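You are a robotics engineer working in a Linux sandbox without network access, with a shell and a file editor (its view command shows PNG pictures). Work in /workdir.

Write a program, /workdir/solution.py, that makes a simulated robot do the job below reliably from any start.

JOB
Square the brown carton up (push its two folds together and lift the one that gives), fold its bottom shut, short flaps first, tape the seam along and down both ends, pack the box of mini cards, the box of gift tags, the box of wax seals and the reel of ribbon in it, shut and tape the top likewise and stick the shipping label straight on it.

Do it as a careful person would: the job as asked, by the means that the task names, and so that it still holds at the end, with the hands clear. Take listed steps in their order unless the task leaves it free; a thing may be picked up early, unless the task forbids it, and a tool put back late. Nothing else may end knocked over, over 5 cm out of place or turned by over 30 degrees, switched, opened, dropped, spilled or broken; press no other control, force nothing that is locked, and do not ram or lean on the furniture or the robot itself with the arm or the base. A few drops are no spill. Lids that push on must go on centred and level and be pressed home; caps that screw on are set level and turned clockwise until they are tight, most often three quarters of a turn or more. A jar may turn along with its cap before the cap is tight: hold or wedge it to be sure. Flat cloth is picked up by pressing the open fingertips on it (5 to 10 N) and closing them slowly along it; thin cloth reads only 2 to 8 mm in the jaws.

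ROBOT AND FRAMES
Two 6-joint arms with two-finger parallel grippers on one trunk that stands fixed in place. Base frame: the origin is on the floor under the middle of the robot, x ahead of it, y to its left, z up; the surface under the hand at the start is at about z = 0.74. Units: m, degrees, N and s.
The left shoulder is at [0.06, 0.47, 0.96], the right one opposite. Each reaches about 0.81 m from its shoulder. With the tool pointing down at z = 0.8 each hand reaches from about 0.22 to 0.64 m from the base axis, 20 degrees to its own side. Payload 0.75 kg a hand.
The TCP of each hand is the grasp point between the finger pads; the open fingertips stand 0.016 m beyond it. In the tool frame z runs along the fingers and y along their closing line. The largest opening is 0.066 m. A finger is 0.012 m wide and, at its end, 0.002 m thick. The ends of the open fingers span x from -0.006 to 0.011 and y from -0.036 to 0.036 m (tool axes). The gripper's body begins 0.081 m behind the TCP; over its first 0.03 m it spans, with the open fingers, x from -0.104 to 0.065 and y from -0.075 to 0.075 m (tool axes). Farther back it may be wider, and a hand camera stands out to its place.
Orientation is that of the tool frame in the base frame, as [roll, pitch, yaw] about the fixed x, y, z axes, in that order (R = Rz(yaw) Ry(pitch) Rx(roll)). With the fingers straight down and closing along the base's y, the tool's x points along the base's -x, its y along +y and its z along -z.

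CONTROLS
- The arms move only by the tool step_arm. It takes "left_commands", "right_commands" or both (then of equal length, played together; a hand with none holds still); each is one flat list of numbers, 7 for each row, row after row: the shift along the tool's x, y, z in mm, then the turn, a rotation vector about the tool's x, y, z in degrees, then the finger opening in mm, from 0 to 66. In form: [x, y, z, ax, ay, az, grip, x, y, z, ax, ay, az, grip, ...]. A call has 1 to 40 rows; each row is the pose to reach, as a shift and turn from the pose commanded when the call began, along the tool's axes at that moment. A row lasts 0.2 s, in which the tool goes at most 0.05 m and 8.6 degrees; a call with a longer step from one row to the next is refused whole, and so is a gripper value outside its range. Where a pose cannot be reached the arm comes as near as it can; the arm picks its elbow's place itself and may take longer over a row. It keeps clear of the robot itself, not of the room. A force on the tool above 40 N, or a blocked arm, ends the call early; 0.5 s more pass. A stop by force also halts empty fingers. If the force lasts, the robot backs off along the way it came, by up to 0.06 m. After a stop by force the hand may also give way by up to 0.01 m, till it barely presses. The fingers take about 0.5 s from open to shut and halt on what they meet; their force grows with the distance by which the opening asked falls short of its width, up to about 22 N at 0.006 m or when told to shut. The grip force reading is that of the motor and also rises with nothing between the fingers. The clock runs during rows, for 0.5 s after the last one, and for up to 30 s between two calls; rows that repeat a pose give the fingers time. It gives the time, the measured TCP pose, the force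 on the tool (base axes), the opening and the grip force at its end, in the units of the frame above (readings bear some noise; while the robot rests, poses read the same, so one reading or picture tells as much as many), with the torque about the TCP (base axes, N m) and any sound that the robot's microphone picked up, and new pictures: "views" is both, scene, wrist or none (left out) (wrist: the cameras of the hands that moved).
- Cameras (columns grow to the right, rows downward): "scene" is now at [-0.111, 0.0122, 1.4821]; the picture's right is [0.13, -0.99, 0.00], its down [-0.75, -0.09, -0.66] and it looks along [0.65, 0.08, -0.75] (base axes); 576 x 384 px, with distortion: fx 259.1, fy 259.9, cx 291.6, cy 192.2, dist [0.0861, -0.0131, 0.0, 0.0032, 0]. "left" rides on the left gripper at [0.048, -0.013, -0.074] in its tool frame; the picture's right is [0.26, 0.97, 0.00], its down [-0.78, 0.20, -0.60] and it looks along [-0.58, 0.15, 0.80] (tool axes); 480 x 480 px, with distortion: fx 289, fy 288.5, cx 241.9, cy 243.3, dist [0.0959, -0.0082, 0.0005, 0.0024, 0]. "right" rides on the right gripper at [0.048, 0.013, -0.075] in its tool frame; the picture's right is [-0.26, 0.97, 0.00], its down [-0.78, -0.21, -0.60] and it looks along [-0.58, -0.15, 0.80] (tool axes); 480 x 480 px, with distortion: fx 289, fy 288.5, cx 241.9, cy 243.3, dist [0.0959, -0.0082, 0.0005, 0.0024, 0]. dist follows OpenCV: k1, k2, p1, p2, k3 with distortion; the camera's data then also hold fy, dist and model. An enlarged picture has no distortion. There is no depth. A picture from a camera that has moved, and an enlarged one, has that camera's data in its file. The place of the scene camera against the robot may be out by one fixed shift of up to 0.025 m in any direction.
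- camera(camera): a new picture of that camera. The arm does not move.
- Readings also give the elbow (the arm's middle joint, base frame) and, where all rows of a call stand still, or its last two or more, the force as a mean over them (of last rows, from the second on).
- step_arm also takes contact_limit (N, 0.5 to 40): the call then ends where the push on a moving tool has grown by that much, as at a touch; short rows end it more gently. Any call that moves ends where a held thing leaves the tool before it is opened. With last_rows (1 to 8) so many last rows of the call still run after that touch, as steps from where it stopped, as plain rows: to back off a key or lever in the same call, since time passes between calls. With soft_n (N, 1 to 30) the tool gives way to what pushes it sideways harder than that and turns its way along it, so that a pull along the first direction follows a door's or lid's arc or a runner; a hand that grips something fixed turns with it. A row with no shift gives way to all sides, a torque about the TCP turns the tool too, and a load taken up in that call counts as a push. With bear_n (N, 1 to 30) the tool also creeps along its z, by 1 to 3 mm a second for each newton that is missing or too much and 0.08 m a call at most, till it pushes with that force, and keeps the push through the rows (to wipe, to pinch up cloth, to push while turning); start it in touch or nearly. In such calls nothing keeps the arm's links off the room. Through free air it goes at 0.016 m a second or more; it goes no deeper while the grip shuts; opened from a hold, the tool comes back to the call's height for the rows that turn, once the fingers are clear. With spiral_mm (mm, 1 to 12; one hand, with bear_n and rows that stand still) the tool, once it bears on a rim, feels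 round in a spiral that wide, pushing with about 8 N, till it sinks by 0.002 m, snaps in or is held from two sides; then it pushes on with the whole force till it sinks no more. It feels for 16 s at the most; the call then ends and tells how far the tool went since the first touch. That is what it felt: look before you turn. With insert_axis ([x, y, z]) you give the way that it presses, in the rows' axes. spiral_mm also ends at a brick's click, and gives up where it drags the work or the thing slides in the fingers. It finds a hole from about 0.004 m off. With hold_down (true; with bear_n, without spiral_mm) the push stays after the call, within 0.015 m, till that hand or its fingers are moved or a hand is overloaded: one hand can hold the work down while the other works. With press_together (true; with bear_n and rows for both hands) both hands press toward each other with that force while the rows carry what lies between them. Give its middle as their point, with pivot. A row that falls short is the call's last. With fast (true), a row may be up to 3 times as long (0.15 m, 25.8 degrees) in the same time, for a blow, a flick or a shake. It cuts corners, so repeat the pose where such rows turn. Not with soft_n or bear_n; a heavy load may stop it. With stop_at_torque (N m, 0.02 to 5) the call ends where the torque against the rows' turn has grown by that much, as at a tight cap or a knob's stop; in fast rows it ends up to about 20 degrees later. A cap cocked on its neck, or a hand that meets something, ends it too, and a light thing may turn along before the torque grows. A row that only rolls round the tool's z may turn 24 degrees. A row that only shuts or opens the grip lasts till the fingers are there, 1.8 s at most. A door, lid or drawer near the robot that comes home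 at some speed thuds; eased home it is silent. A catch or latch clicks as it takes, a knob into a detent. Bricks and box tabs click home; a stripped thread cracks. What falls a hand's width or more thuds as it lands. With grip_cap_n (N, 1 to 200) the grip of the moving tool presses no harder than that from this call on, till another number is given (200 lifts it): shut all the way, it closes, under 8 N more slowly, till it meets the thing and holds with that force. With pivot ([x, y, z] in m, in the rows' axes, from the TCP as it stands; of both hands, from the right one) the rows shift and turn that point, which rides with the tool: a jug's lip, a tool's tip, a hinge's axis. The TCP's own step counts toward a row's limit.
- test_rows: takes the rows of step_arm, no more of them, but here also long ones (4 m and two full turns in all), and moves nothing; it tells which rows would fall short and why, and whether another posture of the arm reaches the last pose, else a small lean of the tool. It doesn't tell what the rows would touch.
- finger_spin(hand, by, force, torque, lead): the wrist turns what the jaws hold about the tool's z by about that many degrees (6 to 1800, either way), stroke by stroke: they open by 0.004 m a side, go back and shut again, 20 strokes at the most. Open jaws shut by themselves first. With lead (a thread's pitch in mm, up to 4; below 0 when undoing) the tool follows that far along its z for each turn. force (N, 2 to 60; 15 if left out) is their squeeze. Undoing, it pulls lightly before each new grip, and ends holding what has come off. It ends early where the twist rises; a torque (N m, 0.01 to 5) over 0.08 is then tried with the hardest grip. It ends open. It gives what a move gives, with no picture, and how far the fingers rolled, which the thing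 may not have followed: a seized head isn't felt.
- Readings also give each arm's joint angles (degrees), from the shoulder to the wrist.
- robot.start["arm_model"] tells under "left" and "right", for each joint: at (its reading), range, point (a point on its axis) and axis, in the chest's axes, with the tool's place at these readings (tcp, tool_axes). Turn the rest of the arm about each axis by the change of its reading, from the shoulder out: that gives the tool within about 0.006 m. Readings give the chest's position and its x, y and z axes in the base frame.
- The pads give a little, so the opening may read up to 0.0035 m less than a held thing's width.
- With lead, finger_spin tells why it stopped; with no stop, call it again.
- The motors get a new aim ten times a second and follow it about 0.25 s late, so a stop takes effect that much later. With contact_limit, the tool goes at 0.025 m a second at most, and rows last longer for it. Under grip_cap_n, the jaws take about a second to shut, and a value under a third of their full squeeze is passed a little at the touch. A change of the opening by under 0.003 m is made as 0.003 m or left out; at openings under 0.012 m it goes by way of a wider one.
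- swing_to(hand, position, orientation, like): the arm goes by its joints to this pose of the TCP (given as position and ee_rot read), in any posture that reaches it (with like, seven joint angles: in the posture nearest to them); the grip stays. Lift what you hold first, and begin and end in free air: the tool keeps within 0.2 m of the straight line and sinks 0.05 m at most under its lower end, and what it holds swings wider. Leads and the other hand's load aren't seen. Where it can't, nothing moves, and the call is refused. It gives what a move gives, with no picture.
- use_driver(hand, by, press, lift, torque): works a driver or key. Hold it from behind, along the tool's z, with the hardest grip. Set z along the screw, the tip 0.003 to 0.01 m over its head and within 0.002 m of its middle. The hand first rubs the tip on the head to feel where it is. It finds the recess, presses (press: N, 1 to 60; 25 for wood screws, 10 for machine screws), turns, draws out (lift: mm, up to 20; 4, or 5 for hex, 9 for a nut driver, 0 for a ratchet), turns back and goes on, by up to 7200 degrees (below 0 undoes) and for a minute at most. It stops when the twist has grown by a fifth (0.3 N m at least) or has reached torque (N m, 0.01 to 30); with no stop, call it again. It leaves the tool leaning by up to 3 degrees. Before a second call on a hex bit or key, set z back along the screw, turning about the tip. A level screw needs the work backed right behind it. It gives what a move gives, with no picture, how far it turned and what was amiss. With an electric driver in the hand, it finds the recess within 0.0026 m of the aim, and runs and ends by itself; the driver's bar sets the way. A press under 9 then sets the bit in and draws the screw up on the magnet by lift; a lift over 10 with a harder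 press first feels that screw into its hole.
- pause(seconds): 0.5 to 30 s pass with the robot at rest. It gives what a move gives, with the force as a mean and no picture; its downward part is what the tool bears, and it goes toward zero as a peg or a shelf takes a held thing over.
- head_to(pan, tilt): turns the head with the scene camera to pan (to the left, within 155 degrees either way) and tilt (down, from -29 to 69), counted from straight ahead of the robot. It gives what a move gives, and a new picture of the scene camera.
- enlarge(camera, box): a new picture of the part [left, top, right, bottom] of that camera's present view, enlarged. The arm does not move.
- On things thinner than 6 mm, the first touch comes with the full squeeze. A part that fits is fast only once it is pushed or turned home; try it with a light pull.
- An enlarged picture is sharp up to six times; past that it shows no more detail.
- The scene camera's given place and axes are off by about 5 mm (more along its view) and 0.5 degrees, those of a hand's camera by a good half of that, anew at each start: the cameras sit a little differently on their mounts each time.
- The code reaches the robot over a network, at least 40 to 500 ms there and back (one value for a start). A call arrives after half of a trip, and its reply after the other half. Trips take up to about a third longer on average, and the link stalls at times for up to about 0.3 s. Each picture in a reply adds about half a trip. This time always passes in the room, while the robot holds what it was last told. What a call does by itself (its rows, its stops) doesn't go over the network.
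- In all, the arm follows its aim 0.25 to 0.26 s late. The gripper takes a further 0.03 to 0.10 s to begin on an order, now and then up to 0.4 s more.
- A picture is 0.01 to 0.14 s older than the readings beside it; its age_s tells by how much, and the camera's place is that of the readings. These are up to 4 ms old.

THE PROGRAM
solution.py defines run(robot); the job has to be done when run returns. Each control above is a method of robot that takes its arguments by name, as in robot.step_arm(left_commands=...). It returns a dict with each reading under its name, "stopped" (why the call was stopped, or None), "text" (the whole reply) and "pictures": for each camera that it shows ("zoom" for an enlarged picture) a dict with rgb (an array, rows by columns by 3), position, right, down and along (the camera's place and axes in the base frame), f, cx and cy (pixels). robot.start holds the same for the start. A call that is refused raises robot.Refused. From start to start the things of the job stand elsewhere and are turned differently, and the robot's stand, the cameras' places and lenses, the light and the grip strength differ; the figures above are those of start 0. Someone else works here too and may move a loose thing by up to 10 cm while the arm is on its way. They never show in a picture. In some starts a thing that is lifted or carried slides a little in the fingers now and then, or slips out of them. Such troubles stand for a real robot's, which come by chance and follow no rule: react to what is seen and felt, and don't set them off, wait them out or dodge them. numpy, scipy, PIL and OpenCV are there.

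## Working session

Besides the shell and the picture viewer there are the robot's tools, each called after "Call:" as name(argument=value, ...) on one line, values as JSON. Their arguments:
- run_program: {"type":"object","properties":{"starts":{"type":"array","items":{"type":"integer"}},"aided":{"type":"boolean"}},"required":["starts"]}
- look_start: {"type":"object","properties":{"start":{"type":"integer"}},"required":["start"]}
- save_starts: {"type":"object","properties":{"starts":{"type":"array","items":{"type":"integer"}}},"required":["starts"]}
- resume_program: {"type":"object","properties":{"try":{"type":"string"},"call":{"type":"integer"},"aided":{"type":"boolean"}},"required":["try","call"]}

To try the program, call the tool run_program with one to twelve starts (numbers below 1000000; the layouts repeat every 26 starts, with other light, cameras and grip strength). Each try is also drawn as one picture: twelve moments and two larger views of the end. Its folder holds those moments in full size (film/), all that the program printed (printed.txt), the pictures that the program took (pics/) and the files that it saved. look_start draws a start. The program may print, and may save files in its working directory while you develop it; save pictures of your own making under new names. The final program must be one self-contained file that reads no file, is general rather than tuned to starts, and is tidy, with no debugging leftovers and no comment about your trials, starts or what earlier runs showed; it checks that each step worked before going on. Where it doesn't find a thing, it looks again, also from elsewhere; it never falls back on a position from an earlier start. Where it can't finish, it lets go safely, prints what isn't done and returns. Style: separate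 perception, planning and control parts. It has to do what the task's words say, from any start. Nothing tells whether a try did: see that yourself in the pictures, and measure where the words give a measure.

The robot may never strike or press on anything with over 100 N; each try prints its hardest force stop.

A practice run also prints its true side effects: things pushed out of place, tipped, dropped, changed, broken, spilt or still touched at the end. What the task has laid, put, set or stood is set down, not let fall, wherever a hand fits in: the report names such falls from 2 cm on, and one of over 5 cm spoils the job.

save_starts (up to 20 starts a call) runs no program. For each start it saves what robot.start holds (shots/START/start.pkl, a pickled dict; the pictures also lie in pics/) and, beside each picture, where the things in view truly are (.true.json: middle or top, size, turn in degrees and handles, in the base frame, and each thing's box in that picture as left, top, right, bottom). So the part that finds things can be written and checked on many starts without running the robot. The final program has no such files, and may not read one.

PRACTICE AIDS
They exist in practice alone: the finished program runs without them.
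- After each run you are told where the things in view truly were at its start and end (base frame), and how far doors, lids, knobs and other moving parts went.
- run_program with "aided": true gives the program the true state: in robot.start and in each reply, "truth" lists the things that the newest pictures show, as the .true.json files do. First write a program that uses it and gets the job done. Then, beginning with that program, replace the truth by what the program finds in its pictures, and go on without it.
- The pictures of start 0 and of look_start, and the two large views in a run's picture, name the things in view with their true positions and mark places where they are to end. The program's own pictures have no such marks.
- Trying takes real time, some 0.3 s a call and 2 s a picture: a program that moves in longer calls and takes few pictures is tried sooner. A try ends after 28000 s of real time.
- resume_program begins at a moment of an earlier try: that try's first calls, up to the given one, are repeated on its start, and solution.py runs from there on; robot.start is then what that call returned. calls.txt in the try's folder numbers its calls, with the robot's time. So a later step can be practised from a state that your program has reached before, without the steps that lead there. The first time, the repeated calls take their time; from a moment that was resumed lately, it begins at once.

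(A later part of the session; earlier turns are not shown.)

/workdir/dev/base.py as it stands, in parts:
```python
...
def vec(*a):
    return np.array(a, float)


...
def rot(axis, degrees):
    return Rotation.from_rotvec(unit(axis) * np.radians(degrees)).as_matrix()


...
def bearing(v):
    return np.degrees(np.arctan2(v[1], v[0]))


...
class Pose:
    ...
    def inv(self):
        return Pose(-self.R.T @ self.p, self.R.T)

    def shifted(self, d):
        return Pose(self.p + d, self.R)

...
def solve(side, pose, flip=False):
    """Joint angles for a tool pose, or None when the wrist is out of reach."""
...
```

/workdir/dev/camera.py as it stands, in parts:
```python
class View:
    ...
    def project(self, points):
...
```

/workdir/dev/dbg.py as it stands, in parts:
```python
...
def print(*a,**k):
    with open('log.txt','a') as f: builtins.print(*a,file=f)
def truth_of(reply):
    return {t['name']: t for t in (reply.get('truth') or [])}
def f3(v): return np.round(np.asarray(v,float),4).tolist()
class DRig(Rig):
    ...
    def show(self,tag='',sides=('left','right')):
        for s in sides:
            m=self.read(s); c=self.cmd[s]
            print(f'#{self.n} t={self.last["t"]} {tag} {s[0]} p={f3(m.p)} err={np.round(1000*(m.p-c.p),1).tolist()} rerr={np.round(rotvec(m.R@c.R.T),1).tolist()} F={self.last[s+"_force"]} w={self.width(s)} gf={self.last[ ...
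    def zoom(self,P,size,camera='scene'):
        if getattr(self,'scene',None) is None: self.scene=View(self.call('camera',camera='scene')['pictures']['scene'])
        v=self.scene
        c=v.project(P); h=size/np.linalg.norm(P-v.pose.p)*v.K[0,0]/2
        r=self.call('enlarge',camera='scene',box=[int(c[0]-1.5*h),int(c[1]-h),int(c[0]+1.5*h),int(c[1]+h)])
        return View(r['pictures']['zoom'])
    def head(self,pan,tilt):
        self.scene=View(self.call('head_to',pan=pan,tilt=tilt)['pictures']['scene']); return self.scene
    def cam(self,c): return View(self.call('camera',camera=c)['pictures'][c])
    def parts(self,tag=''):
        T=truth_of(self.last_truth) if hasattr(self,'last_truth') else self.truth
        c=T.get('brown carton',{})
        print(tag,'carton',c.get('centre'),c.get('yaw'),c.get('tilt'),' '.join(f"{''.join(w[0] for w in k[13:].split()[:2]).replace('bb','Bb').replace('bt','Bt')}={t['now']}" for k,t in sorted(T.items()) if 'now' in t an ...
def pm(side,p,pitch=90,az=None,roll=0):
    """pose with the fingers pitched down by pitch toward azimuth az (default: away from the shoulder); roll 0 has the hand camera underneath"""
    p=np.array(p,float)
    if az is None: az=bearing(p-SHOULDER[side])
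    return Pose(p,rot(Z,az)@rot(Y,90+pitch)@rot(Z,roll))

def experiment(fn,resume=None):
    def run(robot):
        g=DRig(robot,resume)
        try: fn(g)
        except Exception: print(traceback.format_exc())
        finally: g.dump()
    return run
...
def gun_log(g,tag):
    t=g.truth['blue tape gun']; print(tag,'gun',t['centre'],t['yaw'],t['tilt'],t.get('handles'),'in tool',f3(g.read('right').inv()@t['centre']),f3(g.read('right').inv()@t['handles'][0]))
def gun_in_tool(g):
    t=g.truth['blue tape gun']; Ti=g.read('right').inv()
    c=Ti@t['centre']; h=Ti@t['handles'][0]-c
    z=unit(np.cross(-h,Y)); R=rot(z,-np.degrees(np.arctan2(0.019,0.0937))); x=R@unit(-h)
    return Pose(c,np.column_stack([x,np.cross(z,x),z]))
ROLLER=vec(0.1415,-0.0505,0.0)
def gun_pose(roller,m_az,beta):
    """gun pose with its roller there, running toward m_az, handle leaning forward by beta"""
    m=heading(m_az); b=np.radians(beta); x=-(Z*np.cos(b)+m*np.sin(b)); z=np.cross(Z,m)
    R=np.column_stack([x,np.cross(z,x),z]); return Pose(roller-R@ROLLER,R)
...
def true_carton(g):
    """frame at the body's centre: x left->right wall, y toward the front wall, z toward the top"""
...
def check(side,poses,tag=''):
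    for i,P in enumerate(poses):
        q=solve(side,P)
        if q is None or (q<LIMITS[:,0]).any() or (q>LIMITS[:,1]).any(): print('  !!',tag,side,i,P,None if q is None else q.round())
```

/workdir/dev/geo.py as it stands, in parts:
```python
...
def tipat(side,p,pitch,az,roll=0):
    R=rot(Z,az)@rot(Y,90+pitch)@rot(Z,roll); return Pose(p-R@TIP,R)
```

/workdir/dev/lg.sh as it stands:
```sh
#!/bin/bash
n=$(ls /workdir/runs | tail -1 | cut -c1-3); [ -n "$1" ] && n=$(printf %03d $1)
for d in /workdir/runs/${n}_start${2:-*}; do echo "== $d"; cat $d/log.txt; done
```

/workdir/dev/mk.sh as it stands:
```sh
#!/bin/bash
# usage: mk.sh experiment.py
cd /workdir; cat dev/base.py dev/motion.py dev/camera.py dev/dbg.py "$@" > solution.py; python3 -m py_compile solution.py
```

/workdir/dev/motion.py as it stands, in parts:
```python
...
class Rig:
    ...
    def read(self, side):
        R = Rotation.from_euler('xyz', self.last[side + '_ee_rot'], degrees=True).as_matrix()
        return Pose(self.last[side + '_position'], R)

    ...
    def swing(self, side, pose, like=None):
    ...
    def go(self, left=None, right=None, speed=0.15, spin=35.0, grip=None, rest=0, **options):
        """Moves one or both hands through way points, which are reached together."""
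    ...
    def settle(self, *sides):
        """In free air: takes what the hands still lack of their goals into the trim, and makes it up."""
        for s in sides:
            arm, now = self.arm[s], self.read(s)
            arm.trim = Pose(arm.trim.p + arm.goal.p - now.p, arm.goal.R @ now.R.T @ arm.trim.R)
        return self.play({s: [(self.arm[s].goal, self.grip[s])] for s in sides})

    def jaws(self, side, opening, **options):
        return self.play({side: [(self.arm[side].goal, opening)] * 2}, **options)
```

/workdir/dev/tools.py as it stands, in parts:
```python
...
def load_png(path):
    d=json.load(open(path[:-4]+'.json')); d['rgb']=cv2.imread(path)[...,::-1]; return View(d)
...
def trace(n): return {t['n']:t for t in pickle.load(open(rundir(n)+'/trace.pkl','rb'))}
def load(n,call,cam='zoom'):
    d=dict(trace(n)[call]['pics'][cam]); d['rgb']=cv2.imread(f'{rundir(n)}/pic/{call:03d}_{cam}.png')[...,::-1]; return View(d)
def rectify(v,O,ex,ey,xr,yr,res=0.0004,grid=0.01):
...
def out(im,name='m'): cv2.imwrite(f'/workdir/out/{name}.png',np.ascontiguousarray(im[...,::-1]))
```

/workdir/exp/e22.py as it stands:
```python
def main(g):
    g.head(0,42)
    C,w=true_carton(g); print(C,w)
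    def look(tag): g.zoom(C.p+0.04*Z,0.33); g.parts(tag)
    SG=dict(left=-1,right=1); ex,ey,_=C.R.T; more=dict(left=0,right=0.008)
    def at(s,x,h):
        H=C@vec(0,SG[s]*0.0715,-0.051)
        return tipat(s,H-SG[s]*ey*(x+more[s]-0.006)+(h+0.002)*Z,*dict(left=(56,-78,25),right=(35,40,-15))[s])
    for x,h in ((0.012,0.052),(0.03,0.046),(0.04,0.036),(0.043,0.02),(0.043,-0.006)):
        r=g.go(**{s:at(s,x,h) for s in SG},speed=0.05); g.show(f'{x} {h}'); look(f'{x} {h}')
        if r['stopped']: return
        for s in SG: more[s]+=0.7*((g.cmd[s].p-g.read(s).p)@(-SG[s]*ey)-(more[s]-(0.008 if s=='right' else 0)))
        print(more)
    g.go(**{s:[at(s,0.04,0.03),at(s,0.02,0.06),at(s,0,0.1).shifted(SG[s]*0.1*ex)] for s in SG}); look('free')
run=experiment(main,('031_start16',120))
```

```bash
cd /workdir; dev/lg.sh; dev/mm.py 3 0.6 - L6
```

```text
== /workdir/runs/032_start16
P([ 0.4015 -0.0086  0.86  ] z[-0. -0. -1.] x[ 0.04  -0.999  0.   ]) 87.2
#122 t=165.8 0.012 0.052 l p=[0.4693, 0.0036, 0.9813] err=[4.9, 2.8, 1.8] rerr=[-0.4, -0.7, -0.3] F=[21.5, -16.4, 1.3] w=0.0 gf=23.5 q=[43, 36, 58, 22, 58, -68]
#122 t=165.8 0.012 0.052 r p=[0.3294, -0.0142, 0.9762] err=[-5.2, 3.7, 0.0] rerr=[-0.0, 0.5, 0.5] F=[-8.5, -12.1, 0.7] w=0.0 gf=23.4 q=[67, 12, 108, -69, 23, 69]
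0.012 0.052 carton [0.325, -0.011, 0.86] -84.0 90 Bb=7.9 bw=92.8 fb=7.5 lb=96.1 lw=87.2 rb=92.2 rw=87.2
{'left': np.float64(0.0034798642371721062), 'right': np.float64(0.011565208883047094)}
#124 t=167.3 0.03 0.046 l p=[0.452, 0.0045, 0.976] err=[9.0, 4.6, 2.5] rerr=[-0.3, -0.8, 0.2] F=[21.3, -15.1, 0.8] w=0.0 gf=24.0 q=[44, 33, 64, 22, 55, -67]
#124 t=167.3 0.03 0.046 r p=[0.3469, -0.0105, 0.9715] err=[-9.3, 6.5, 1.3] rerr=[0.4, 0.7, 0.9] F=[-10.1, -11.4, 3.6] w=0.0 gf=22.8 q=[65, 14, 106, -69, 20, 68]
0.03 0.046 carton [0.327, -0.01, 0.86] -84.0 90 Bb=24.1 bw=92.8 fb=22.9 lb=96.1 lw=87.2 rb=92.2 rw=87.2
{'left': np.float64(0.007484584728383124), 'right': np.float64(0.015386688802428716)}
#126 t=168.8 0.04 0.036 l p=[0.4393, 0.005, 0.9705] err=[10.3, 5.7, 7.0] rerr=[-0.5, -1.3, 0.4] F=[20.5, -14.0, 1.5] w=0.0 gf=24.0 q=[45, 31, 70, 22, 51, -67]
#126 t=168.8 0.04 0.036 r p=[0.3598, -0.0088, 0.963] err=[-10.2, 7.7, 2.8] rerr=[0.5, 0.4, 1.2] F=[-10.0, -8.6, 5.8] w=0.0 gf=23.3 q=[63, 16, 106, -72, 18, 70]
0.04 0.036 carton [0.326, -0.01, 0.86] -84.0 90 Bb=35.1 bw=92.0 fb=41.0 lb=96.0 lw=88.0 rb=92.2 rw=88.0
{'left': np.float64(0.009620397509979568), 'right': np.float64(0.01713782209891741)}
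#128 t=170.1 0.043 0.02 l p=[0.4331, 0.0028, 0.9648] err=[9.2, 3.7, 17.3] rerr=[-1.3, -1.8, 0.2] F=[15.4, -11.4, 5.5] w=0.0 gf=23.9 q=[46, 30, 72, 23, 48, -68]
#128 t=170.1 0.043 0.02 r p=[0.3673, -0.0091, 0.9503] err=[-7.5, 7.2, 6.1] rerr=[0.8, 0.0, 1.2] F=[-2.5, 4.7, 8.2] w=0.0 gf=23.1 q=[62, 17, 106, -80, 17, 78]
0.043 0.02 carton [0.322, -0.011, 0.86] -83.0 90 Bb=40.9 Bt=-2.2 bw=92.3 fb=61.1 ft=4.9 lb=96.0 lw=87.7 rb=92.2 rw=87.7
{'left': np.float64(0.009458127351666155), 'right': np.float64(0.01575154365016996)}
#130 t=171.5 0.043 -0.006 l p=[0.4286, 0.0004, 0.938] err=[4.6, 1.3, 16.5] rerr=[-1.2, -1.4, 0.3] F=[2.8, 0.8, 10.9] w=0.0 gf=23.6 q=[46, 31, 76, 24, 44, -70]
#130 t=171.5 0.043 -0.006 r p=[0.3709, -0.011, 0.9266] err=[-2.5, 5.4, 8.4] rerr=[1.0, -0.2, 0.7] F=[0.9, 2.5, 9.6] w=0.0 gf=22.8 q=[62, 20, 107, -95, 17, 93]
0.043 -0.006 carton [0.32, -0.011, 0.86] -83.0 90 Bb=78.6 Bt=-3.1 bw=92.4 fb=90.5 ft=6.2 lb=96.0 lw=87.6 rb=92.2 rw=87.6
{'left': np.float64(0.006081227868952998), 'right': np.float64(0.011900436276447613)}
free carton [0.321, -0.01, 0.86] -84.0 90 Bb=38.5 bw=92.8 fb=46.3 lb=96.0 lw=87.2 rb=92.2 rw=87.2
wall 26 s, sim 174.3
/workdir/runs/032_start16 6 (1035, 460)
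```

View /workdir/out/m.png

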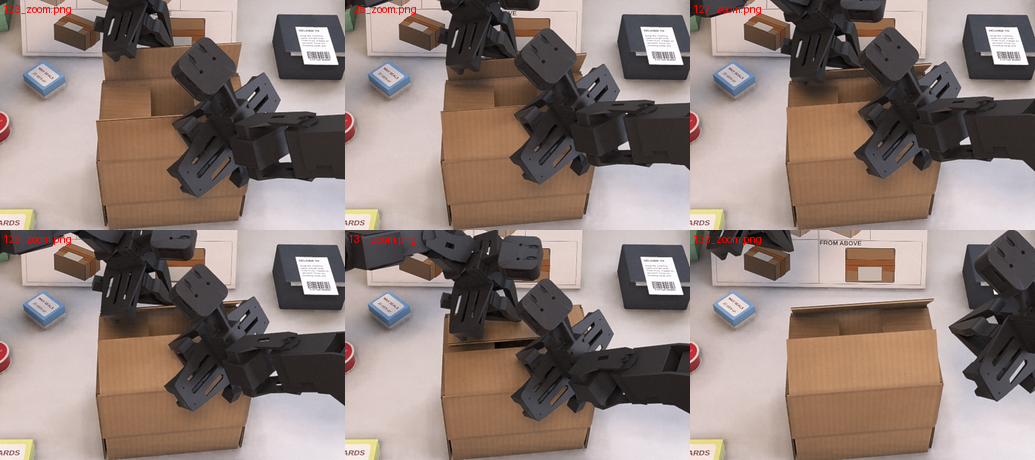

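```bash
cd /workdir
ls runs/00[3-7]*/pic; dev/mm.py 3 0.9 10 030 035 041 031 044 050
```

```text
runs/005_start5/pic:
001_scene.png
004_zoom.png
005_zoom.png
012_zoom.png
013_zoom.png
018_zoom.png
020_zoom.png
022_zoom.png
024_zoom.png
026_zoom.png
028_zoom.png
030_zoom.png

runs/006_start5/pic:
032_scene.png
033_zoom.png
035_zoom.png
038_zoom.png
040_zoom.png
042_zoom.png
044_zoom.png
046_zoom.png

runs/007_start5/pic:
001_scene.png
007_right.png
009_right.png
010_zoom.png
012_right.png
014_zoom.png
016_zoom.png
018_zoom.png
019_right.png
021_right.png
024_right.png
025_zoom.png
/workdir/runs/010_start5 6 (1554, 690)
```

View /workdir/out/m.png

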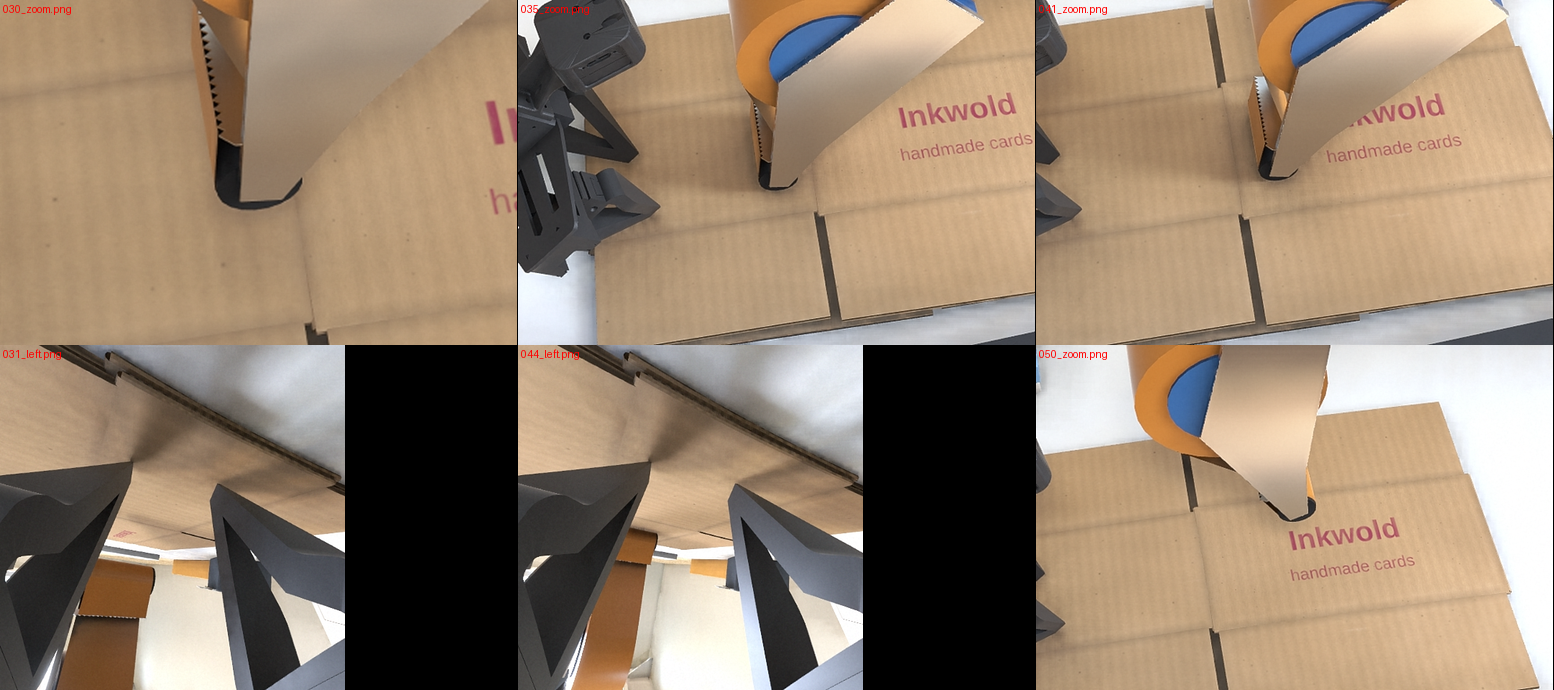

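```bash
cd /workdir; cat > /tmp/o.py <<'E'
exec(open('/workdir/dev/tools.py').read())
tr=trace(5); t=[x for x in tr[4]['reply']['truth'] if 'gun' in x['name']][0]; print(t)
G=Pose(t['centre'],rot(Z,t['yaw']))
a=rectify(load(5,4),G@vec(0,0,0.025),G.R[:,0],G.R[:,1],(-0.17,0.18),(-0.09,0.09),0.00035)
b=rectify(load(5,5),G@vec(0,0,0.025),G.R[:,0],G.R[:,1],(0.04,0.18),(-0.085,0.015),0.00014)
out(np.vstack([a[:,:999],b[:,:999]]))
E
python3 /tmp/o.py
```

```text
{'name': 'blue tape gun', 'centre': [0.411, -0.404, 0.769], 'size': [0.307, 0.125, 0.058], 'yaw': 1.0, 'tilt': 0, 'foot_top_z': [0.74, 0.798], 'handles': [[0.317, -0.422, 0.769]]}
```

View /workdir/out/m.png

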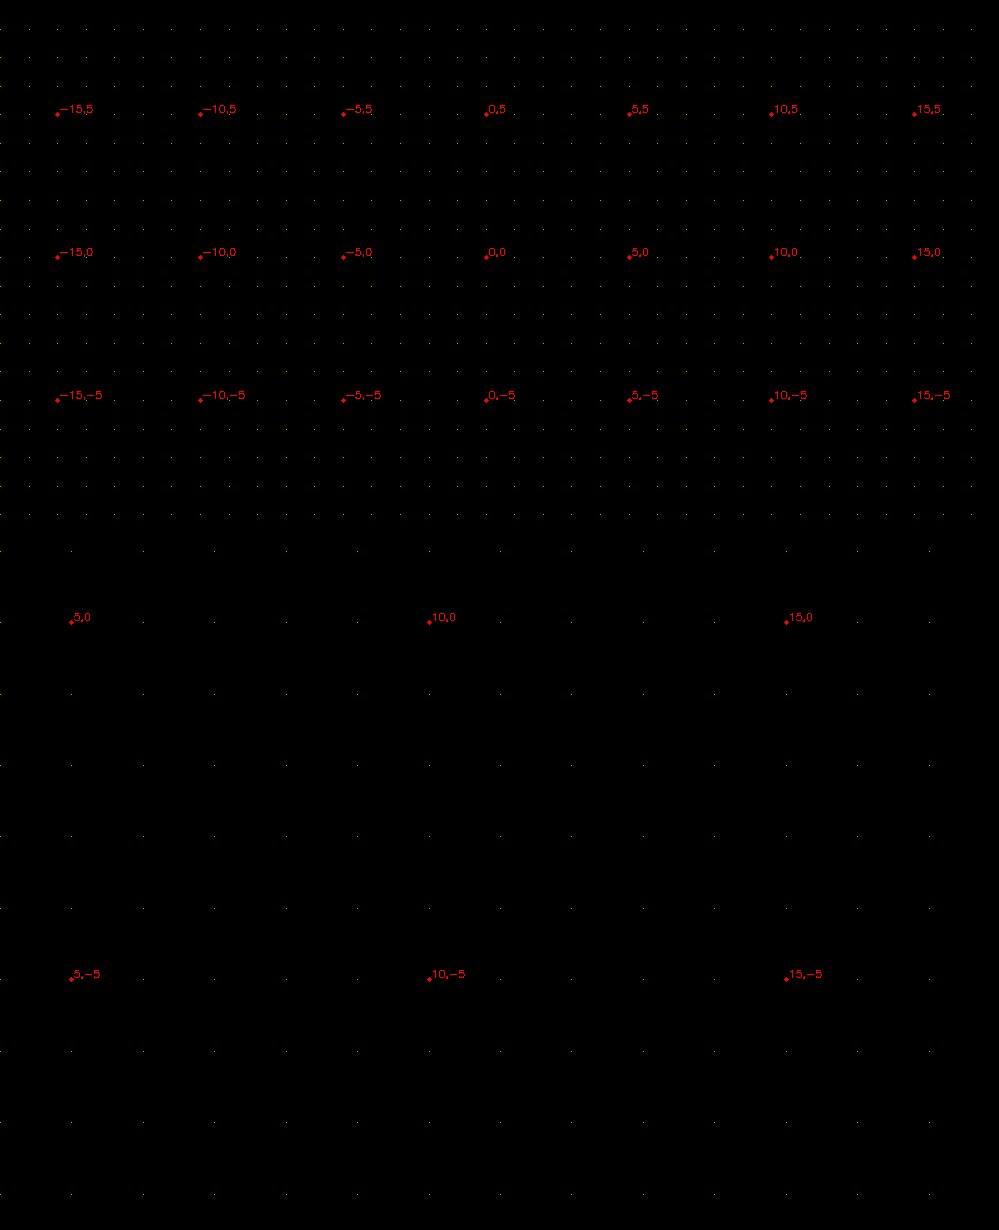

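```bash
cd /workdir; ls runs/004_start0/pics runs/003_start0/pics | grep png | tr '\n' ' '; cat > /tmp/o.py <<'E'
exec(open('/workdir/dev/tools.py').read())
ims=[]
for f in sorted(glob.glob('/workdir/runs/00[34]*/pics/*.png')):
    v=load_png(f); t=[x for x in json.load(open('/workdir/shots/0/pics/000_scene.true.json')) if 'gun' in x['name']][0]
    G=Pose(t['centre'],rot(Z,t['yaw'])); u=v.project(G@vec(0.13,-0.045,0.025)); d=np.linalg.norm(v.pose.p-G.p)
    if 0<u[0]<v.rgb.shape[1] and 0<u[1]<v.rgb.shape[0] and v.K[0,0]/d>900:
        print(f,v.K[0,0]/d,v.pose.p); ims.append(rectify(v,G@vec(0,0,0.025),G.R[:,0],G.R[:,1],(-0.17,0.18),(-0.09,0.09),0.00035))
out(np.vstack(ims[:2]))
E
python3 /tmp/o.py
```

```text
000_left.png 000_right.png 000_scene.png 003_scene.png 004_zoom.png 005_zoom.png 006_zoom.png 007_zoom.png 008_right.png 009_left.png 000_left.png 000_right.png 000_scene.png 003_right.png 006_right.png 008_right.png 011_right.png 013_scene.png 014_zoom.png 015_zoom.png 016_scene.png 018_zoom.png 021_zoom.png 023_zoom.png 026_zoom.png 027_right.png Traceback (most recent call last):
  File "/tmp/o.py", line 4, in <module>
    v=load_png(f); t=[x for x in json.load(open('/workdir/shots/0/pics/000_scene.true.json')) if 'gun' in x['name']][0]
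                                                                                                          ~^^^^^^^^
TypeError: string indices must be integers, not 'str'
```

View /workdir/out/m.png

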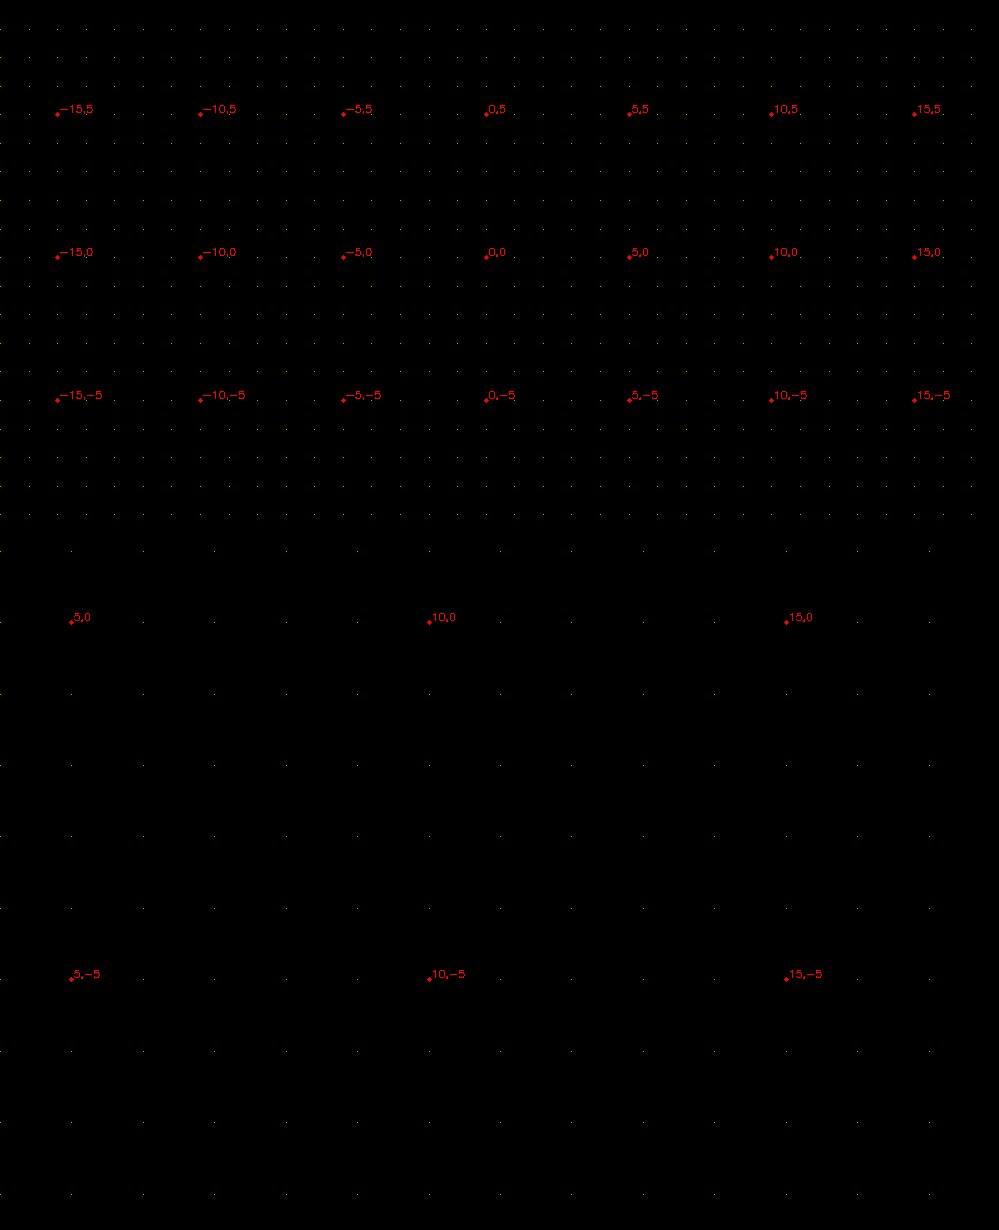

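```bash
cd /workdir; sed -i "s/true.json')) if/true.json'))['things'] if/" /tmp/o.py; python3 /tmp/o.py
```

```text
Traceback (most recent call last):
  File "/tmp/o.py", line 4, in <module>
    v=load_png(f); t=[x for x in json.load(open('/workdir/shots/0/pics/000_scene.true.json'))['things'] if 'gun' in x['name']][0]
                     ~~~~~~~~~~~~~~~~~~~~~~~~~~~~~~~~~~~~~~~~~~~~~~~~~~~~~~~~~~~~~~~~~~~~~~~~~~~~~~~~~~~~~~~~~~~~~~~~~~~~~~~~~^^^
IndexError: list index out of range
```

```bash
cd /workdir; grep -h -o '"name": "blue tape gun"[^}]*' shots/0/pics/*.true.json | head -1; python3 - <<'E'
import json,glob
for f in glob.glob('/workdir/shots/0/pics/*.true.json'):
    print(f,[ (t['name'],t.get('centre'),t.get('yaw')) for t in json.load(open(f))['things'] if 'gun' in t['name']])
E
dev/mm.py 3 0.9 4 pics/003_right.png pics/006_right.png pics/008_right.png pics/011_right.png pics/014_zoom.png pics/015_zoom.png
```

```text
/workdir/shots/0/pics/000_scene.true.json []
/workdir/shots/0/pics/000_right.true.json []
/workdir/shots/0/pics/000_left.true.json []
/workdir/runs/004_start0 6 (1554, 690)
```

View /workdir/out/m.png

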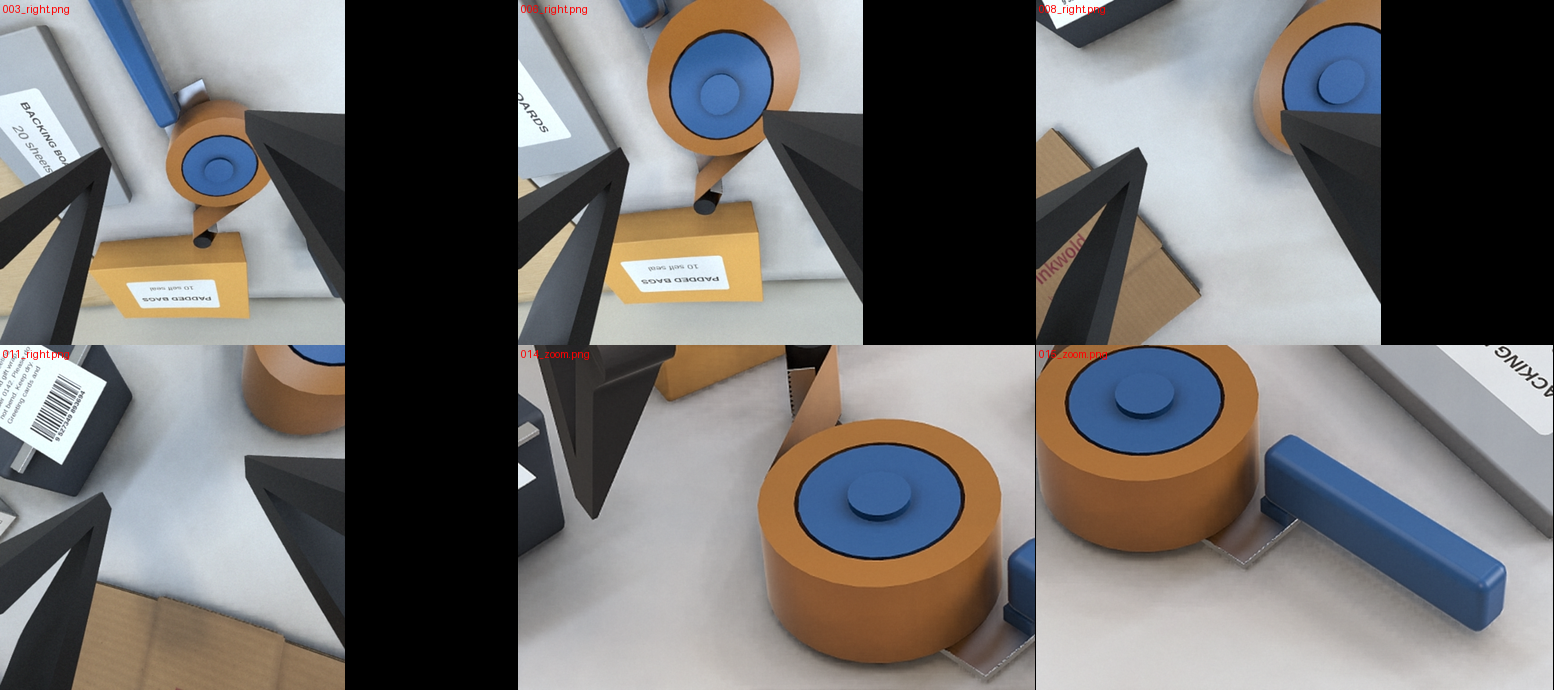

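```bash
cd /workdir; cat > exp/e23.py <<'E'
def main(g):
    g.head(-15,42)
    C,w=true_carton(g); print(C,w); ex,ey,_=C.R.T
    t=g.truth['blue tape gun']; G=Pose(t['centre'],rot(Z,t['yaw']))
    P=pm('right',G@vec(-0.102,-0.019,0.0),75,t['yaw'])
    g.swing('right',P.shifted(0.2*Z))
    W=C.p*vec(1,1,0)+0.83*Z-0.103*ex
    L=lambda p,az=-80: tipat('left',p,25,az)
    g.go(left=[L(W-0.08*ex+0.16*Z),L(W-0.03*ex)],grip=66)
    g.go(left=L(vec(0.36,-0.01,0.83),-75),speed=0.06)
    g.go(left=[L(vec(0.35,0.06,0.85),-75),L(vec(0.33,0.15,1.0),-75)])
    g.go(right=P.shifted(0.05*Z),grip=44); g.settle('right')
    g.go(right=P,speed=0.05); g.show('down',['right'])
    g.jaws('right',0); g.show('shut',['right']); g.cam('right'); gun_log(g,'shut')
    gx=G.R[:,0]
    g.go(right=[P.shifted(dz*Z+dx*gx) for dz,dx in ((0.08,0.01),(0.16,0.05),(0.22,0.08),(0.30,0.08))],speed=0.08); g.show('up',['right'])
    def look(tag): g.zoom(g.read('right').p-0.08*Z,0.45); gun_log(g,tag); G=g.read('right')@gun_in_tool(g); print('   xg',f3(G.R[:,0]),'zg',f3(G.R[:,2]))
    look('hang')
    p=vec(0.40,-0.33,1.13)
    g.go(right=pm('right',p,80,20)); 
    g.go(right=[pm('right',p,80,20,r) for r in (-60,-120,-175)],spin=40); g.show('rolled',['right']); look('rolled')
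    for pitch in (55,30,45):
        g.go(right=pm('right',p,pitch,20,-180),spin=20); g.show('pitch',['right']); look(f'pitch{pitch}')
    g.cam('right'); g.cam('scene'); g.parts()
run=experiment(main,('032_start16',133))
E
dev/mk.sh exp/e23.py; python3 - <<'E'
exec(open('/workdir/dev/tools.py').read()); exec(open('/workdir/dev/geo.py').read())
for r in (0,-90,-170,90,170): print(r,solve('right',tipat('right',vec(0.4,-0.33,1.13),80,20,r)).round(),solve('right',tipat('right',vec(0.37,-0.05,1.16),45,15,r)).round())
E
```

```text
0 [23. -3. 78. -0. 95.  3.] [ 67.  13.  63. -35.  76.  52.]
-90 [ 23.  -4.  78.  -1.  95. -87.] [ 67.  13.  63. -35.  76. -38.]
-170 [  23.   -4.   79.   -0.   95. -167.] [  67.   12.   64.  -35.   75. -117.]
90 [22. -4. 78. -0. 95. 92.] [ 67.  12.  64. -35.  75. 142.]
170 [ 23.  -4.  79.  -0.  95. 173.] [  67.   12.   65.  -35.   75. -137.]
```

```bash
cd /workdir; sed -i "s/p,80,20/p,80,5/g; s/p,pitch,20,-180/p,pitch,5,-180/" exp/e23.py; dev/mk.sh exp/e23.py
```

```text
(no output)
```

Call:
resume_program(try="032_start16", call=133, aided=true)

```text
start 16: the program ran to its end; ended at 213 s after 23 calls; force stops 0; side effects: order gun is still touched; picture: runs/033_start16/film.png
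truly, at the start (base frame, m): brown carton middle [0.44, 0.0, 0.741], turned -90.0 degrees; box of mini cards middle [0.299, 0.243, 0.757], turned -88.0 degrees; brown carton inside top [0.395, 0.0, 0.813], turned -90.0 degrees; box of gift tags middle [0.345, 0.384, 0.754], turned -103.0 degrees; box of wax seals middle [0.606, 0.231, 0.755], turned -131.0 degrees; reel of ribbon middle [0.492, 0.278, 0.754], turned -41.0 degrees; shipping label middle [0.648, -0.27, 0.815], turned -90.0 degrees; brown carton back bottom flap middle [0.355, -0.14, 0.75], turned to 0.0 degrees (shut 90.0, open 0.0); brown carton front bottom flap middle [0.355, 0.0, 0.741], turned to 0.0 degrees (shut 90.0, open 0.0); brown carton back wall middle [0.44, -0.14, 0.75], turned to 178.0 degrees (shut 90.0, open 0.0); brown carton left bottom flap middle [0.358, 0.03, 0.747], turned to 0.0 degrees (shut 90.0, open 0.0); brown carton left wall middle [0.44, 0.03, 0.747], turned to 2.0 degrees (shut 90.0, open 0.0); brown carton back top flap middle [0.525, -0.14, 0.75], turned to 0.0 degrees (shut 90.0, open 0.0); brown carton front top flap middle [0.525, 0.0, 0.741], turned to 0.0 degrees (shut 90.0, open 0.0); brown carton left top flap middle [0.522, 0.03, 0.747], turned to 0.0 degrees (shut 90.0, open 0.0); blue tape gun middle [0.474, -0.416, 0.769], turned 10.0 degrees
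truly, at the end (base frame, m): brown carton middle [0.336, -0.129, 0.86], turned -73.0 degrees; box of mini cards middle [0.299, 0.243, 0.757], turned -88.0 degrees; box of gift tags middle [0.345, 0.384, 0.754], turned -103.0 degrees; box of wax seals middle [0.606, 0.231, 0.755], turned -131.0 degrees; reel of ribbon middle [0.493, 0.297, 0.754], turned -41.0 degrees; shipping label middle [0.648, -0.27, 0.815], turned -90.0 degrees; blue tape gun middle [0.435, -0.333, 1.016], turned 16.0 degrees; brown carton left wall middle [0.376, -0.014, 0.86], turned to 87.2 degrees (shut 90.0, open 0.0); brown carton left bottom flap middle [0.385, -0.048, 0.903], turned to 96.0 degrees (shut 90.0, open 0.0); brown carton right bottom flap middle [0.426, -0.174, 0.906], turned to 92.1 degrees (shut 90.0, open 0.0); brown carton front bottom flap middle [0.36, -0.121, 0.935], turned to 46.2 degrees (shut 90.0, open 0.0); brown carton right wall middle [0.434, -0.209, 0.86], turned to 87.2 degrees (shut 90.0, open 0.0); brown carton back bottom flap middle [0.454, -0.1, 0.938], turned to 38.5 degrees (shut 90.0, open 0.0); brown carton left top flap middle [0.376, -0.014, 0.778], turned to -0.0 degrees (shut 90.0, open 0.0); brown carton back wall middle [0.475, -0.094, 0.86], turned to 92.8 degrees (shut 90.0, open 0.0); brown carton right top flap middle [0.434, -0.209, 0.778], turned to -0.0 degrees (shut 90.0, open 0.0)
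truly, parts that move: brown carton back bottom flap turns from 90 (shut) to 0 (open) degrees: 0 at the start, -1.4 to 78.6 on the way, 38.5 at the end; brown carton front bottom flap turns from 90 (shut) to 0 (open) degrees: 0 at the start, 0 to 90.5 on the way, 46.2 at the end; brown carton back wall turns from 90 (shut) to 0 (open) degrees: 178 at the start, 92 to 178 on the way, 92.8 at the end; brown carton left bottom flap turns from 90 (shut) to 0 (open) degrees: 0 at the start, 0 to 96.3 on the way, 96 at the end; brown carton left wall turns from 90 (shut) to 0 (open) degrees: 2 at the start, 2 to 87.2 on the way, 87.2 at the end; brown carton back top flap turns from 90 (shut) to 0 (open) degrees: 0 at the start, -3.1 to 0.4 on the way, 0 at the end; brown carton front top flap turns from 90 (shut) to 0 (open) degrees: 0 at the start, 0 to 6.2 on the way, 1.4 at the end; brown carton left top flap turns from 90 (shut) to 0 (open) degrees: 0 at the start, 0 to 0 on the way, -0 at the end
```

```bash
cd /workdir; dev/lg.sh; dev/mm.py 4 0.7 - L8
```

```text
== /workdir/runs/033_start16
P([ 0.3924 -0.0055  0.86  ] z[-0. -0. -1.] x[ 0.11  -0.994  0.   ]) 87.2
#141 t=191.2 down r p=[0.3754, -0.4523, 0.7673] err=[-1.4, 0.1, -1.7] rerr=[-0.0, 0.2, -0.1] F=[1.2, -0.1, 7.4] w=0.0441 gf=0.1 q=[2, 16, 139, 11, 10, -19]
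#142 t=192.9 shut r p=[0.3753, -0.4519, 0.767] err=[-1.5, 0.5, -2.0] rerr=[-0.0, 0.2, 0.2] F=[-0.4, -0.4, 6.7] w=0.0226 gf=33.1 q=[2, 16, 139, 12, 10, -20]
shut gun [0.474, -0.42, 0.769] 13.0 0 [[0.387, -0.458, 0.769]] in tool [-0.0999, 0.0139, 0.0243] [-0.0106, -0.0081, 0.0007]
#144 t=198.3 up r p=[0.46, -0.4377, 1.0589] err=[4.4, 0.8, -10.1] rerr=[-0.3, 1.0, 0.5] F=[1.9, 0.4, -11.8] w=0.0217 gf=32.5 q=[4, -1, 93, 2, 74, -7]
hang gun [0.505, -0.406, 0.96] 17.0 68 [[0.475, -0.434, 1.046]] in tool [-0.0246, 0.0232, 0.108] [-0.0118, 0.0009, 0.0162]
   xg [0.3607, 0.101, -0.9272] zg [0.9121, 0.1693, 0.3733]
#147 t=205.5 rolled r p=[0.4059, -0.3285, 1.124] err=[5.9, 1.5, -6.0] rerr=[-0.6, 0.3, -0.6] F=[-6.3, -1.7, -8.6] w=0.0217 gf=32.5 q=[24, -2, 81, -4, 92, -156]
rolled gun [0.408, -0.333, 1.009] 39.0 96 [[0.398, -0.323, 1.104]] in tool [-0.0173, 0.0051, 0.1137] [-0.0112, -0.0053, 0.0184]
   xg [0.1062, 0.0956, -0.9897] zg [-0.9943, 0.0101, -0.1057]
#149 t=207.8 pitch r p=[0.4026, -0.3287, 1.119] err=[2.6, 1.3, -11.0] rerr=[-0.8, 1.5, -0.3] F=[12.3, 6.9, 4.7] w=0.0217 gf=31.9 q=[30, -17, 103, -16, 64, -152]
pitch55 gun [0.45, -0.332, 1.018] 12.0 120 [[0.402, -0.324, 1.1]] in tool [-0.0164, 0.006, 0.1102] [-0.0106, -0.005, 0.0157]
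   xg [0.4886, 0.1152, -0.8648] zg [-0.8637, -0.0762, -0.4982]
#151 t=210.6 pitch r p=[0.4035, -0.3298, 1.1184] err=[3.5, 0.2, -11.6] rerr=[-0.6, 1.2, -0.8] F=[10.7, 8.4, 2.2] w=0.0217 gf=33.1 q=[37, -27, 123, -47, 39, -123]
pitch30 gun [0.459, -0.335, 1.023] 10.0 125 [[0.405, -0.327, 1.101]] in tool [-0.0532, 0.0084, 0.0965] [-0.014, -0.0028, 0.0105]
   xg [0.5545, 0.1152, -0.8242] zg [-0.8236, -0.0662, -0.5634]
#153 t=212.3 pitch r p=[0.4028, -0.3282, 1.1213] err=[2.8, 1.8, -8.7] rerr=[-0.4, 0.3, 0.0] F=[-9.6, -4.1, -12.6] w=0.0216 gf=33.4 q=[33, -22, 112, -25, 52, -144]
pitch45 gun [0.435, -0.333, 1.016] 16.0 111 [[0.401, -0.324, 1.104]] in tool [-0.0516, 0.007, 0.0971] [-0.0132, -0.0044, 0.0113]
   xg [0.3426, 0.104, -0.9337] zg [-0.9323, -0.0845, -0.3516]
 carton [0.336, -0.129, 0.86] -73.0 90 Bb=38.5 bw=92.8 fb=46.2 lb=96.0 lw=87.2 rb=92.1 rw=87.2
wall 52 s, sim 212.3
/workdir/runs/033_start16 8 (1612, 536)
```

View /workdir/out/m.png

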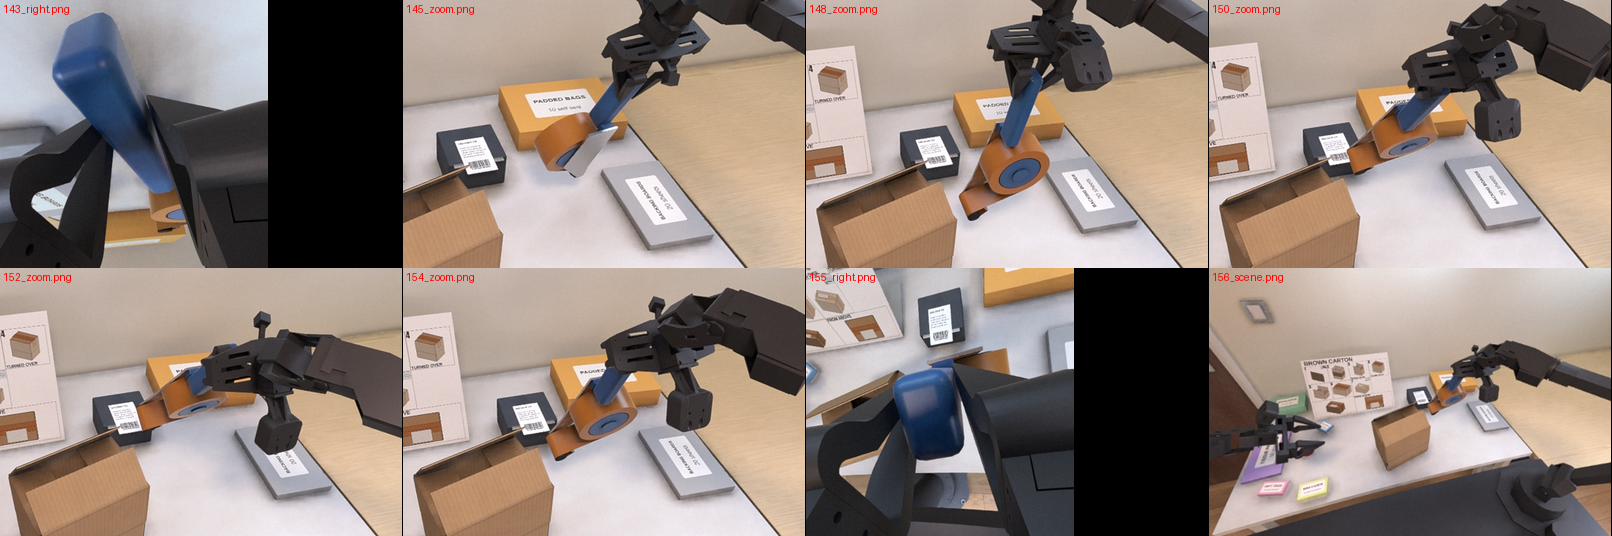

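```bash
cd /workdir
cat > exp/e24.py <<'E'
def main(g):
    g.head(-12,42)
    C,w=true_carton(g); print(C,w); ex,ey,_=C.R.T; m=-ex; az=bearing(m)
    p=vec(0.40,-0.35,1.15)
    g.go(right=[pm('right',p,25,-10,-180),pm('right',p,2,-10,-180),pm('right',p,35,-10,-180)],spin=20); g.show('pitch',['right'])
    g.cam('scene'); GT=gun_in_tool(g); print(GT)
    top=C.p+0.053*Z
    L=lambda s,h: tipat('left',top+s*m+h*Z,50,az+180)
    g.go(left=[L(0.05,0.12),L(0.0,0.07)],grip=66); g.settle('left')
    g.go(left=L(0.0,-0.012),speed=0.05); g.show('hold',['left'])
    def look(tag,size=0.3):
        g.zoom(top+0.02*Z,size); g.show(tag,['right']); g.parts('  ')
        G=g.read('right')@gun_in_tool(g); r=G@ROLLER-top
        print('   roller s,lat,h',f3([r@m,r@ey,r[2]]),'beta',round(np.degrees(np.arcsin(-G.R[:,0]@m)),1),'side',round(np.degrees(np.arcsin(G.R[2,2])),1),[k for k in truth_of(g.last_truth) if 'tape' in k and 'gun' not in k])
    def T(s,h,beta=3): return gun_pose(top+s*m+h*Z,az,beta)@GT.inv()
    check('right',[T(-0.15,-0.04),T(0.11,0.012)])
    g.go(right=[T(-0.17,0.0),T(-0.15,-0.04)],speed=0.1); g.settle('right'); look('pre')
    for s in (-0.118,-0.108,-0.098): g.go(right=T(s,-0.04),speed=0.03); look(f'in {s}')
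    g.go(right=T(-0.098,-0.01),speed=0.03); look('up')
    g.go(right=[T(-0.097,0.006),T(-0.085,0.008),T(-0.075,0.0)],speed=0.03); look('over')
    g.go(left=L(0.075,-0.012),speed=0.05)
    g.go(right=T(-0.03,0.0),speed=0.03); look('along')
run=experiment(main,('033_start16',156))
E
dev/mk.sh exp/e24.py
```

```text
(no output)
```

Call:
resume_program(try="033_start16", call=156, aided=true)

```text
start 16: the program ran to its end; ended at 244 s after 22 calls; force stops 0; side effects: order back bottom is still touched; order front bottom is still touched; order gun is still touched; picture: runs/034_start16/film.png
truly, at the start (base frame, m): brown carton middle [0.44, 0.0, 0.741], turned -90.0 degrees; box of mini cards middle [0.299, 0.243, 0.757], turned -88.0 degrees; brown carton inside top [0.395, 0.0, 0.813], turned -90.0 degrees; box of gift tags middle [0.345, 0.384, 0.754], turned -103.0 degrees; box of wax seals middle [0.606, 0.231, 0.755], turned -131.0 degrees; reel of ribbon middle [0.492, 0.278, 0.754], turned -41.0 degrees; shipping label middle [0.648, -0.27, 0.815], turned -90.0 degrees; brown carton back bottom flap middle [0.355, -0.14, 0.75], turned to 0.0 degrees (shut 90.0, open 0.0); brown carton front bottom flap middle [0.355, 0.0, 0.741], turned to 0.0 degrees (shut 90.0, open 0.0); brown carton back wall middle [0.44, -0.14, 0.75], turned to 178.0 degrees (shut 90.0, open 0.0); brown carton left bottom flap middle [0.358, 0.03, 0.747], turned to 0.0 degrees (shut 90.0, open 0.0); brown carton left wall middle [0.44, 0.03, 0.747], turned to 2.0 degrees (shut 90.0, open 0.0); brown carton back top flap middle [0.525, -0.14, 0.75], turned to 0.0 degrees (shut 90.0, open 0.0); brown carton front top flap middle [0.525, 0.0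, 0.741], turned to 0.0 degrees (shut 90.0, open 0.0); brown carton left top flap middle [0.522, 0.03, 0.747], turned to 0.0 degrees (shut 90.0, open 0.0); blue tape gun middle [0.474, -0.416, 0.769], turned 10.0 degrees
truly, at the end (base frame, m): brown carton middle [0.319, -0.077, 0.86], turned -74.0 degrees; box of mini cards middle [0.299, 0.243, 0.757], turned -88.0 degrees; brown carton inside top [0.387, -0.057, 0.905], turned -74.0 degrees; box of gift tags middle [0.345, 0.384, 0.754], turned -103.0 degrees; box of wax seals middle [0.606, 0.231, 0.755], turned -131.0 degrees; reel of ribbon middle [0.493, 0.297, 0.754], turned -41.0 degrees; shipping label middle [0.648, -0.27, 0.815], turned -90.0 degrees; brown carton front bottom flap middle [0.353, -0.067, 0.91], turned to 90.1 degrees (shut 90.0, open 0.0); brown carton left bottom flap middle [0.368, 0.003, 0.903], turned to 96.0 degrees (shut 90.0, open 0.0); brown carton back bottom flap middle [0.424, -0.053, 0.91], turned to 90.3 degrees (shut 90.0, open 0.0); brown carton right bottom flap middle [0.408, -0.123, 0.906], turned to 92.1 degrees (shut 90.0, open 0.0); brown carton left wall middle [0.36, 0.038, 0.86], turned to 87.3 degrees (shut 90.0, open 0.0); brown carton back wall middle [0.458, -0.043, 0.86], turned to 92.7 degrees (shut 90.0, open 0.0); blue tape gun middle [0.438, -0.19, 1.064], turned -63.0 degrees; brown carton right wall middle [0.416, -0.158, 0.86], turned to 87.3 degrees (shut 90.0, open 0.0); brown carton left top flap middle [0.36, 0.038, 0.778], turned to -0.0 degrees (shut 90.0, open 0.0)
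truly, parts that move: brown carton back bottom flap turns from 90 (shut) to 0 (open) degrees: 0 at the start, 0 to 90.3 on the way, 90.3 at the end; brown carton front bottom flap turns from 90 (shut) to 0 (open) degrees: 0 at the start, 0 to 90.5 on the way, 90.1 at the end; brown carton back wall turns from 90 (shut) to 0 (open) degrees: 178 at the start, 92.7 to 178 on the way, 92.7 at the end; brown carton left bottom flap turns from 90 (shut) to 0 (open) degrees: 0 at the start, 0 to 96 on the way, 96 at the end; brown carton left wall turns from 90 (shut) to 0 (open) degrees: 2 at the start, 2 to 87.3 on the way, 87.3 at the end; brown carton back top flap turns from 90 (shut) to 0 (open) degrees: 0 at the start, 0 to 0.3 on the way, 0.1 at the end; brown carton front top flap turns from 90 (shut) to 0 (open) degrees: 0 at the start, 0 to 1.6 on the way, 1.6 at the end; brown carton left top flap turns from 90 (shut) to 0 (open) degrees: 0 at the start, 0 to 0 on the way, -0 at the end
```

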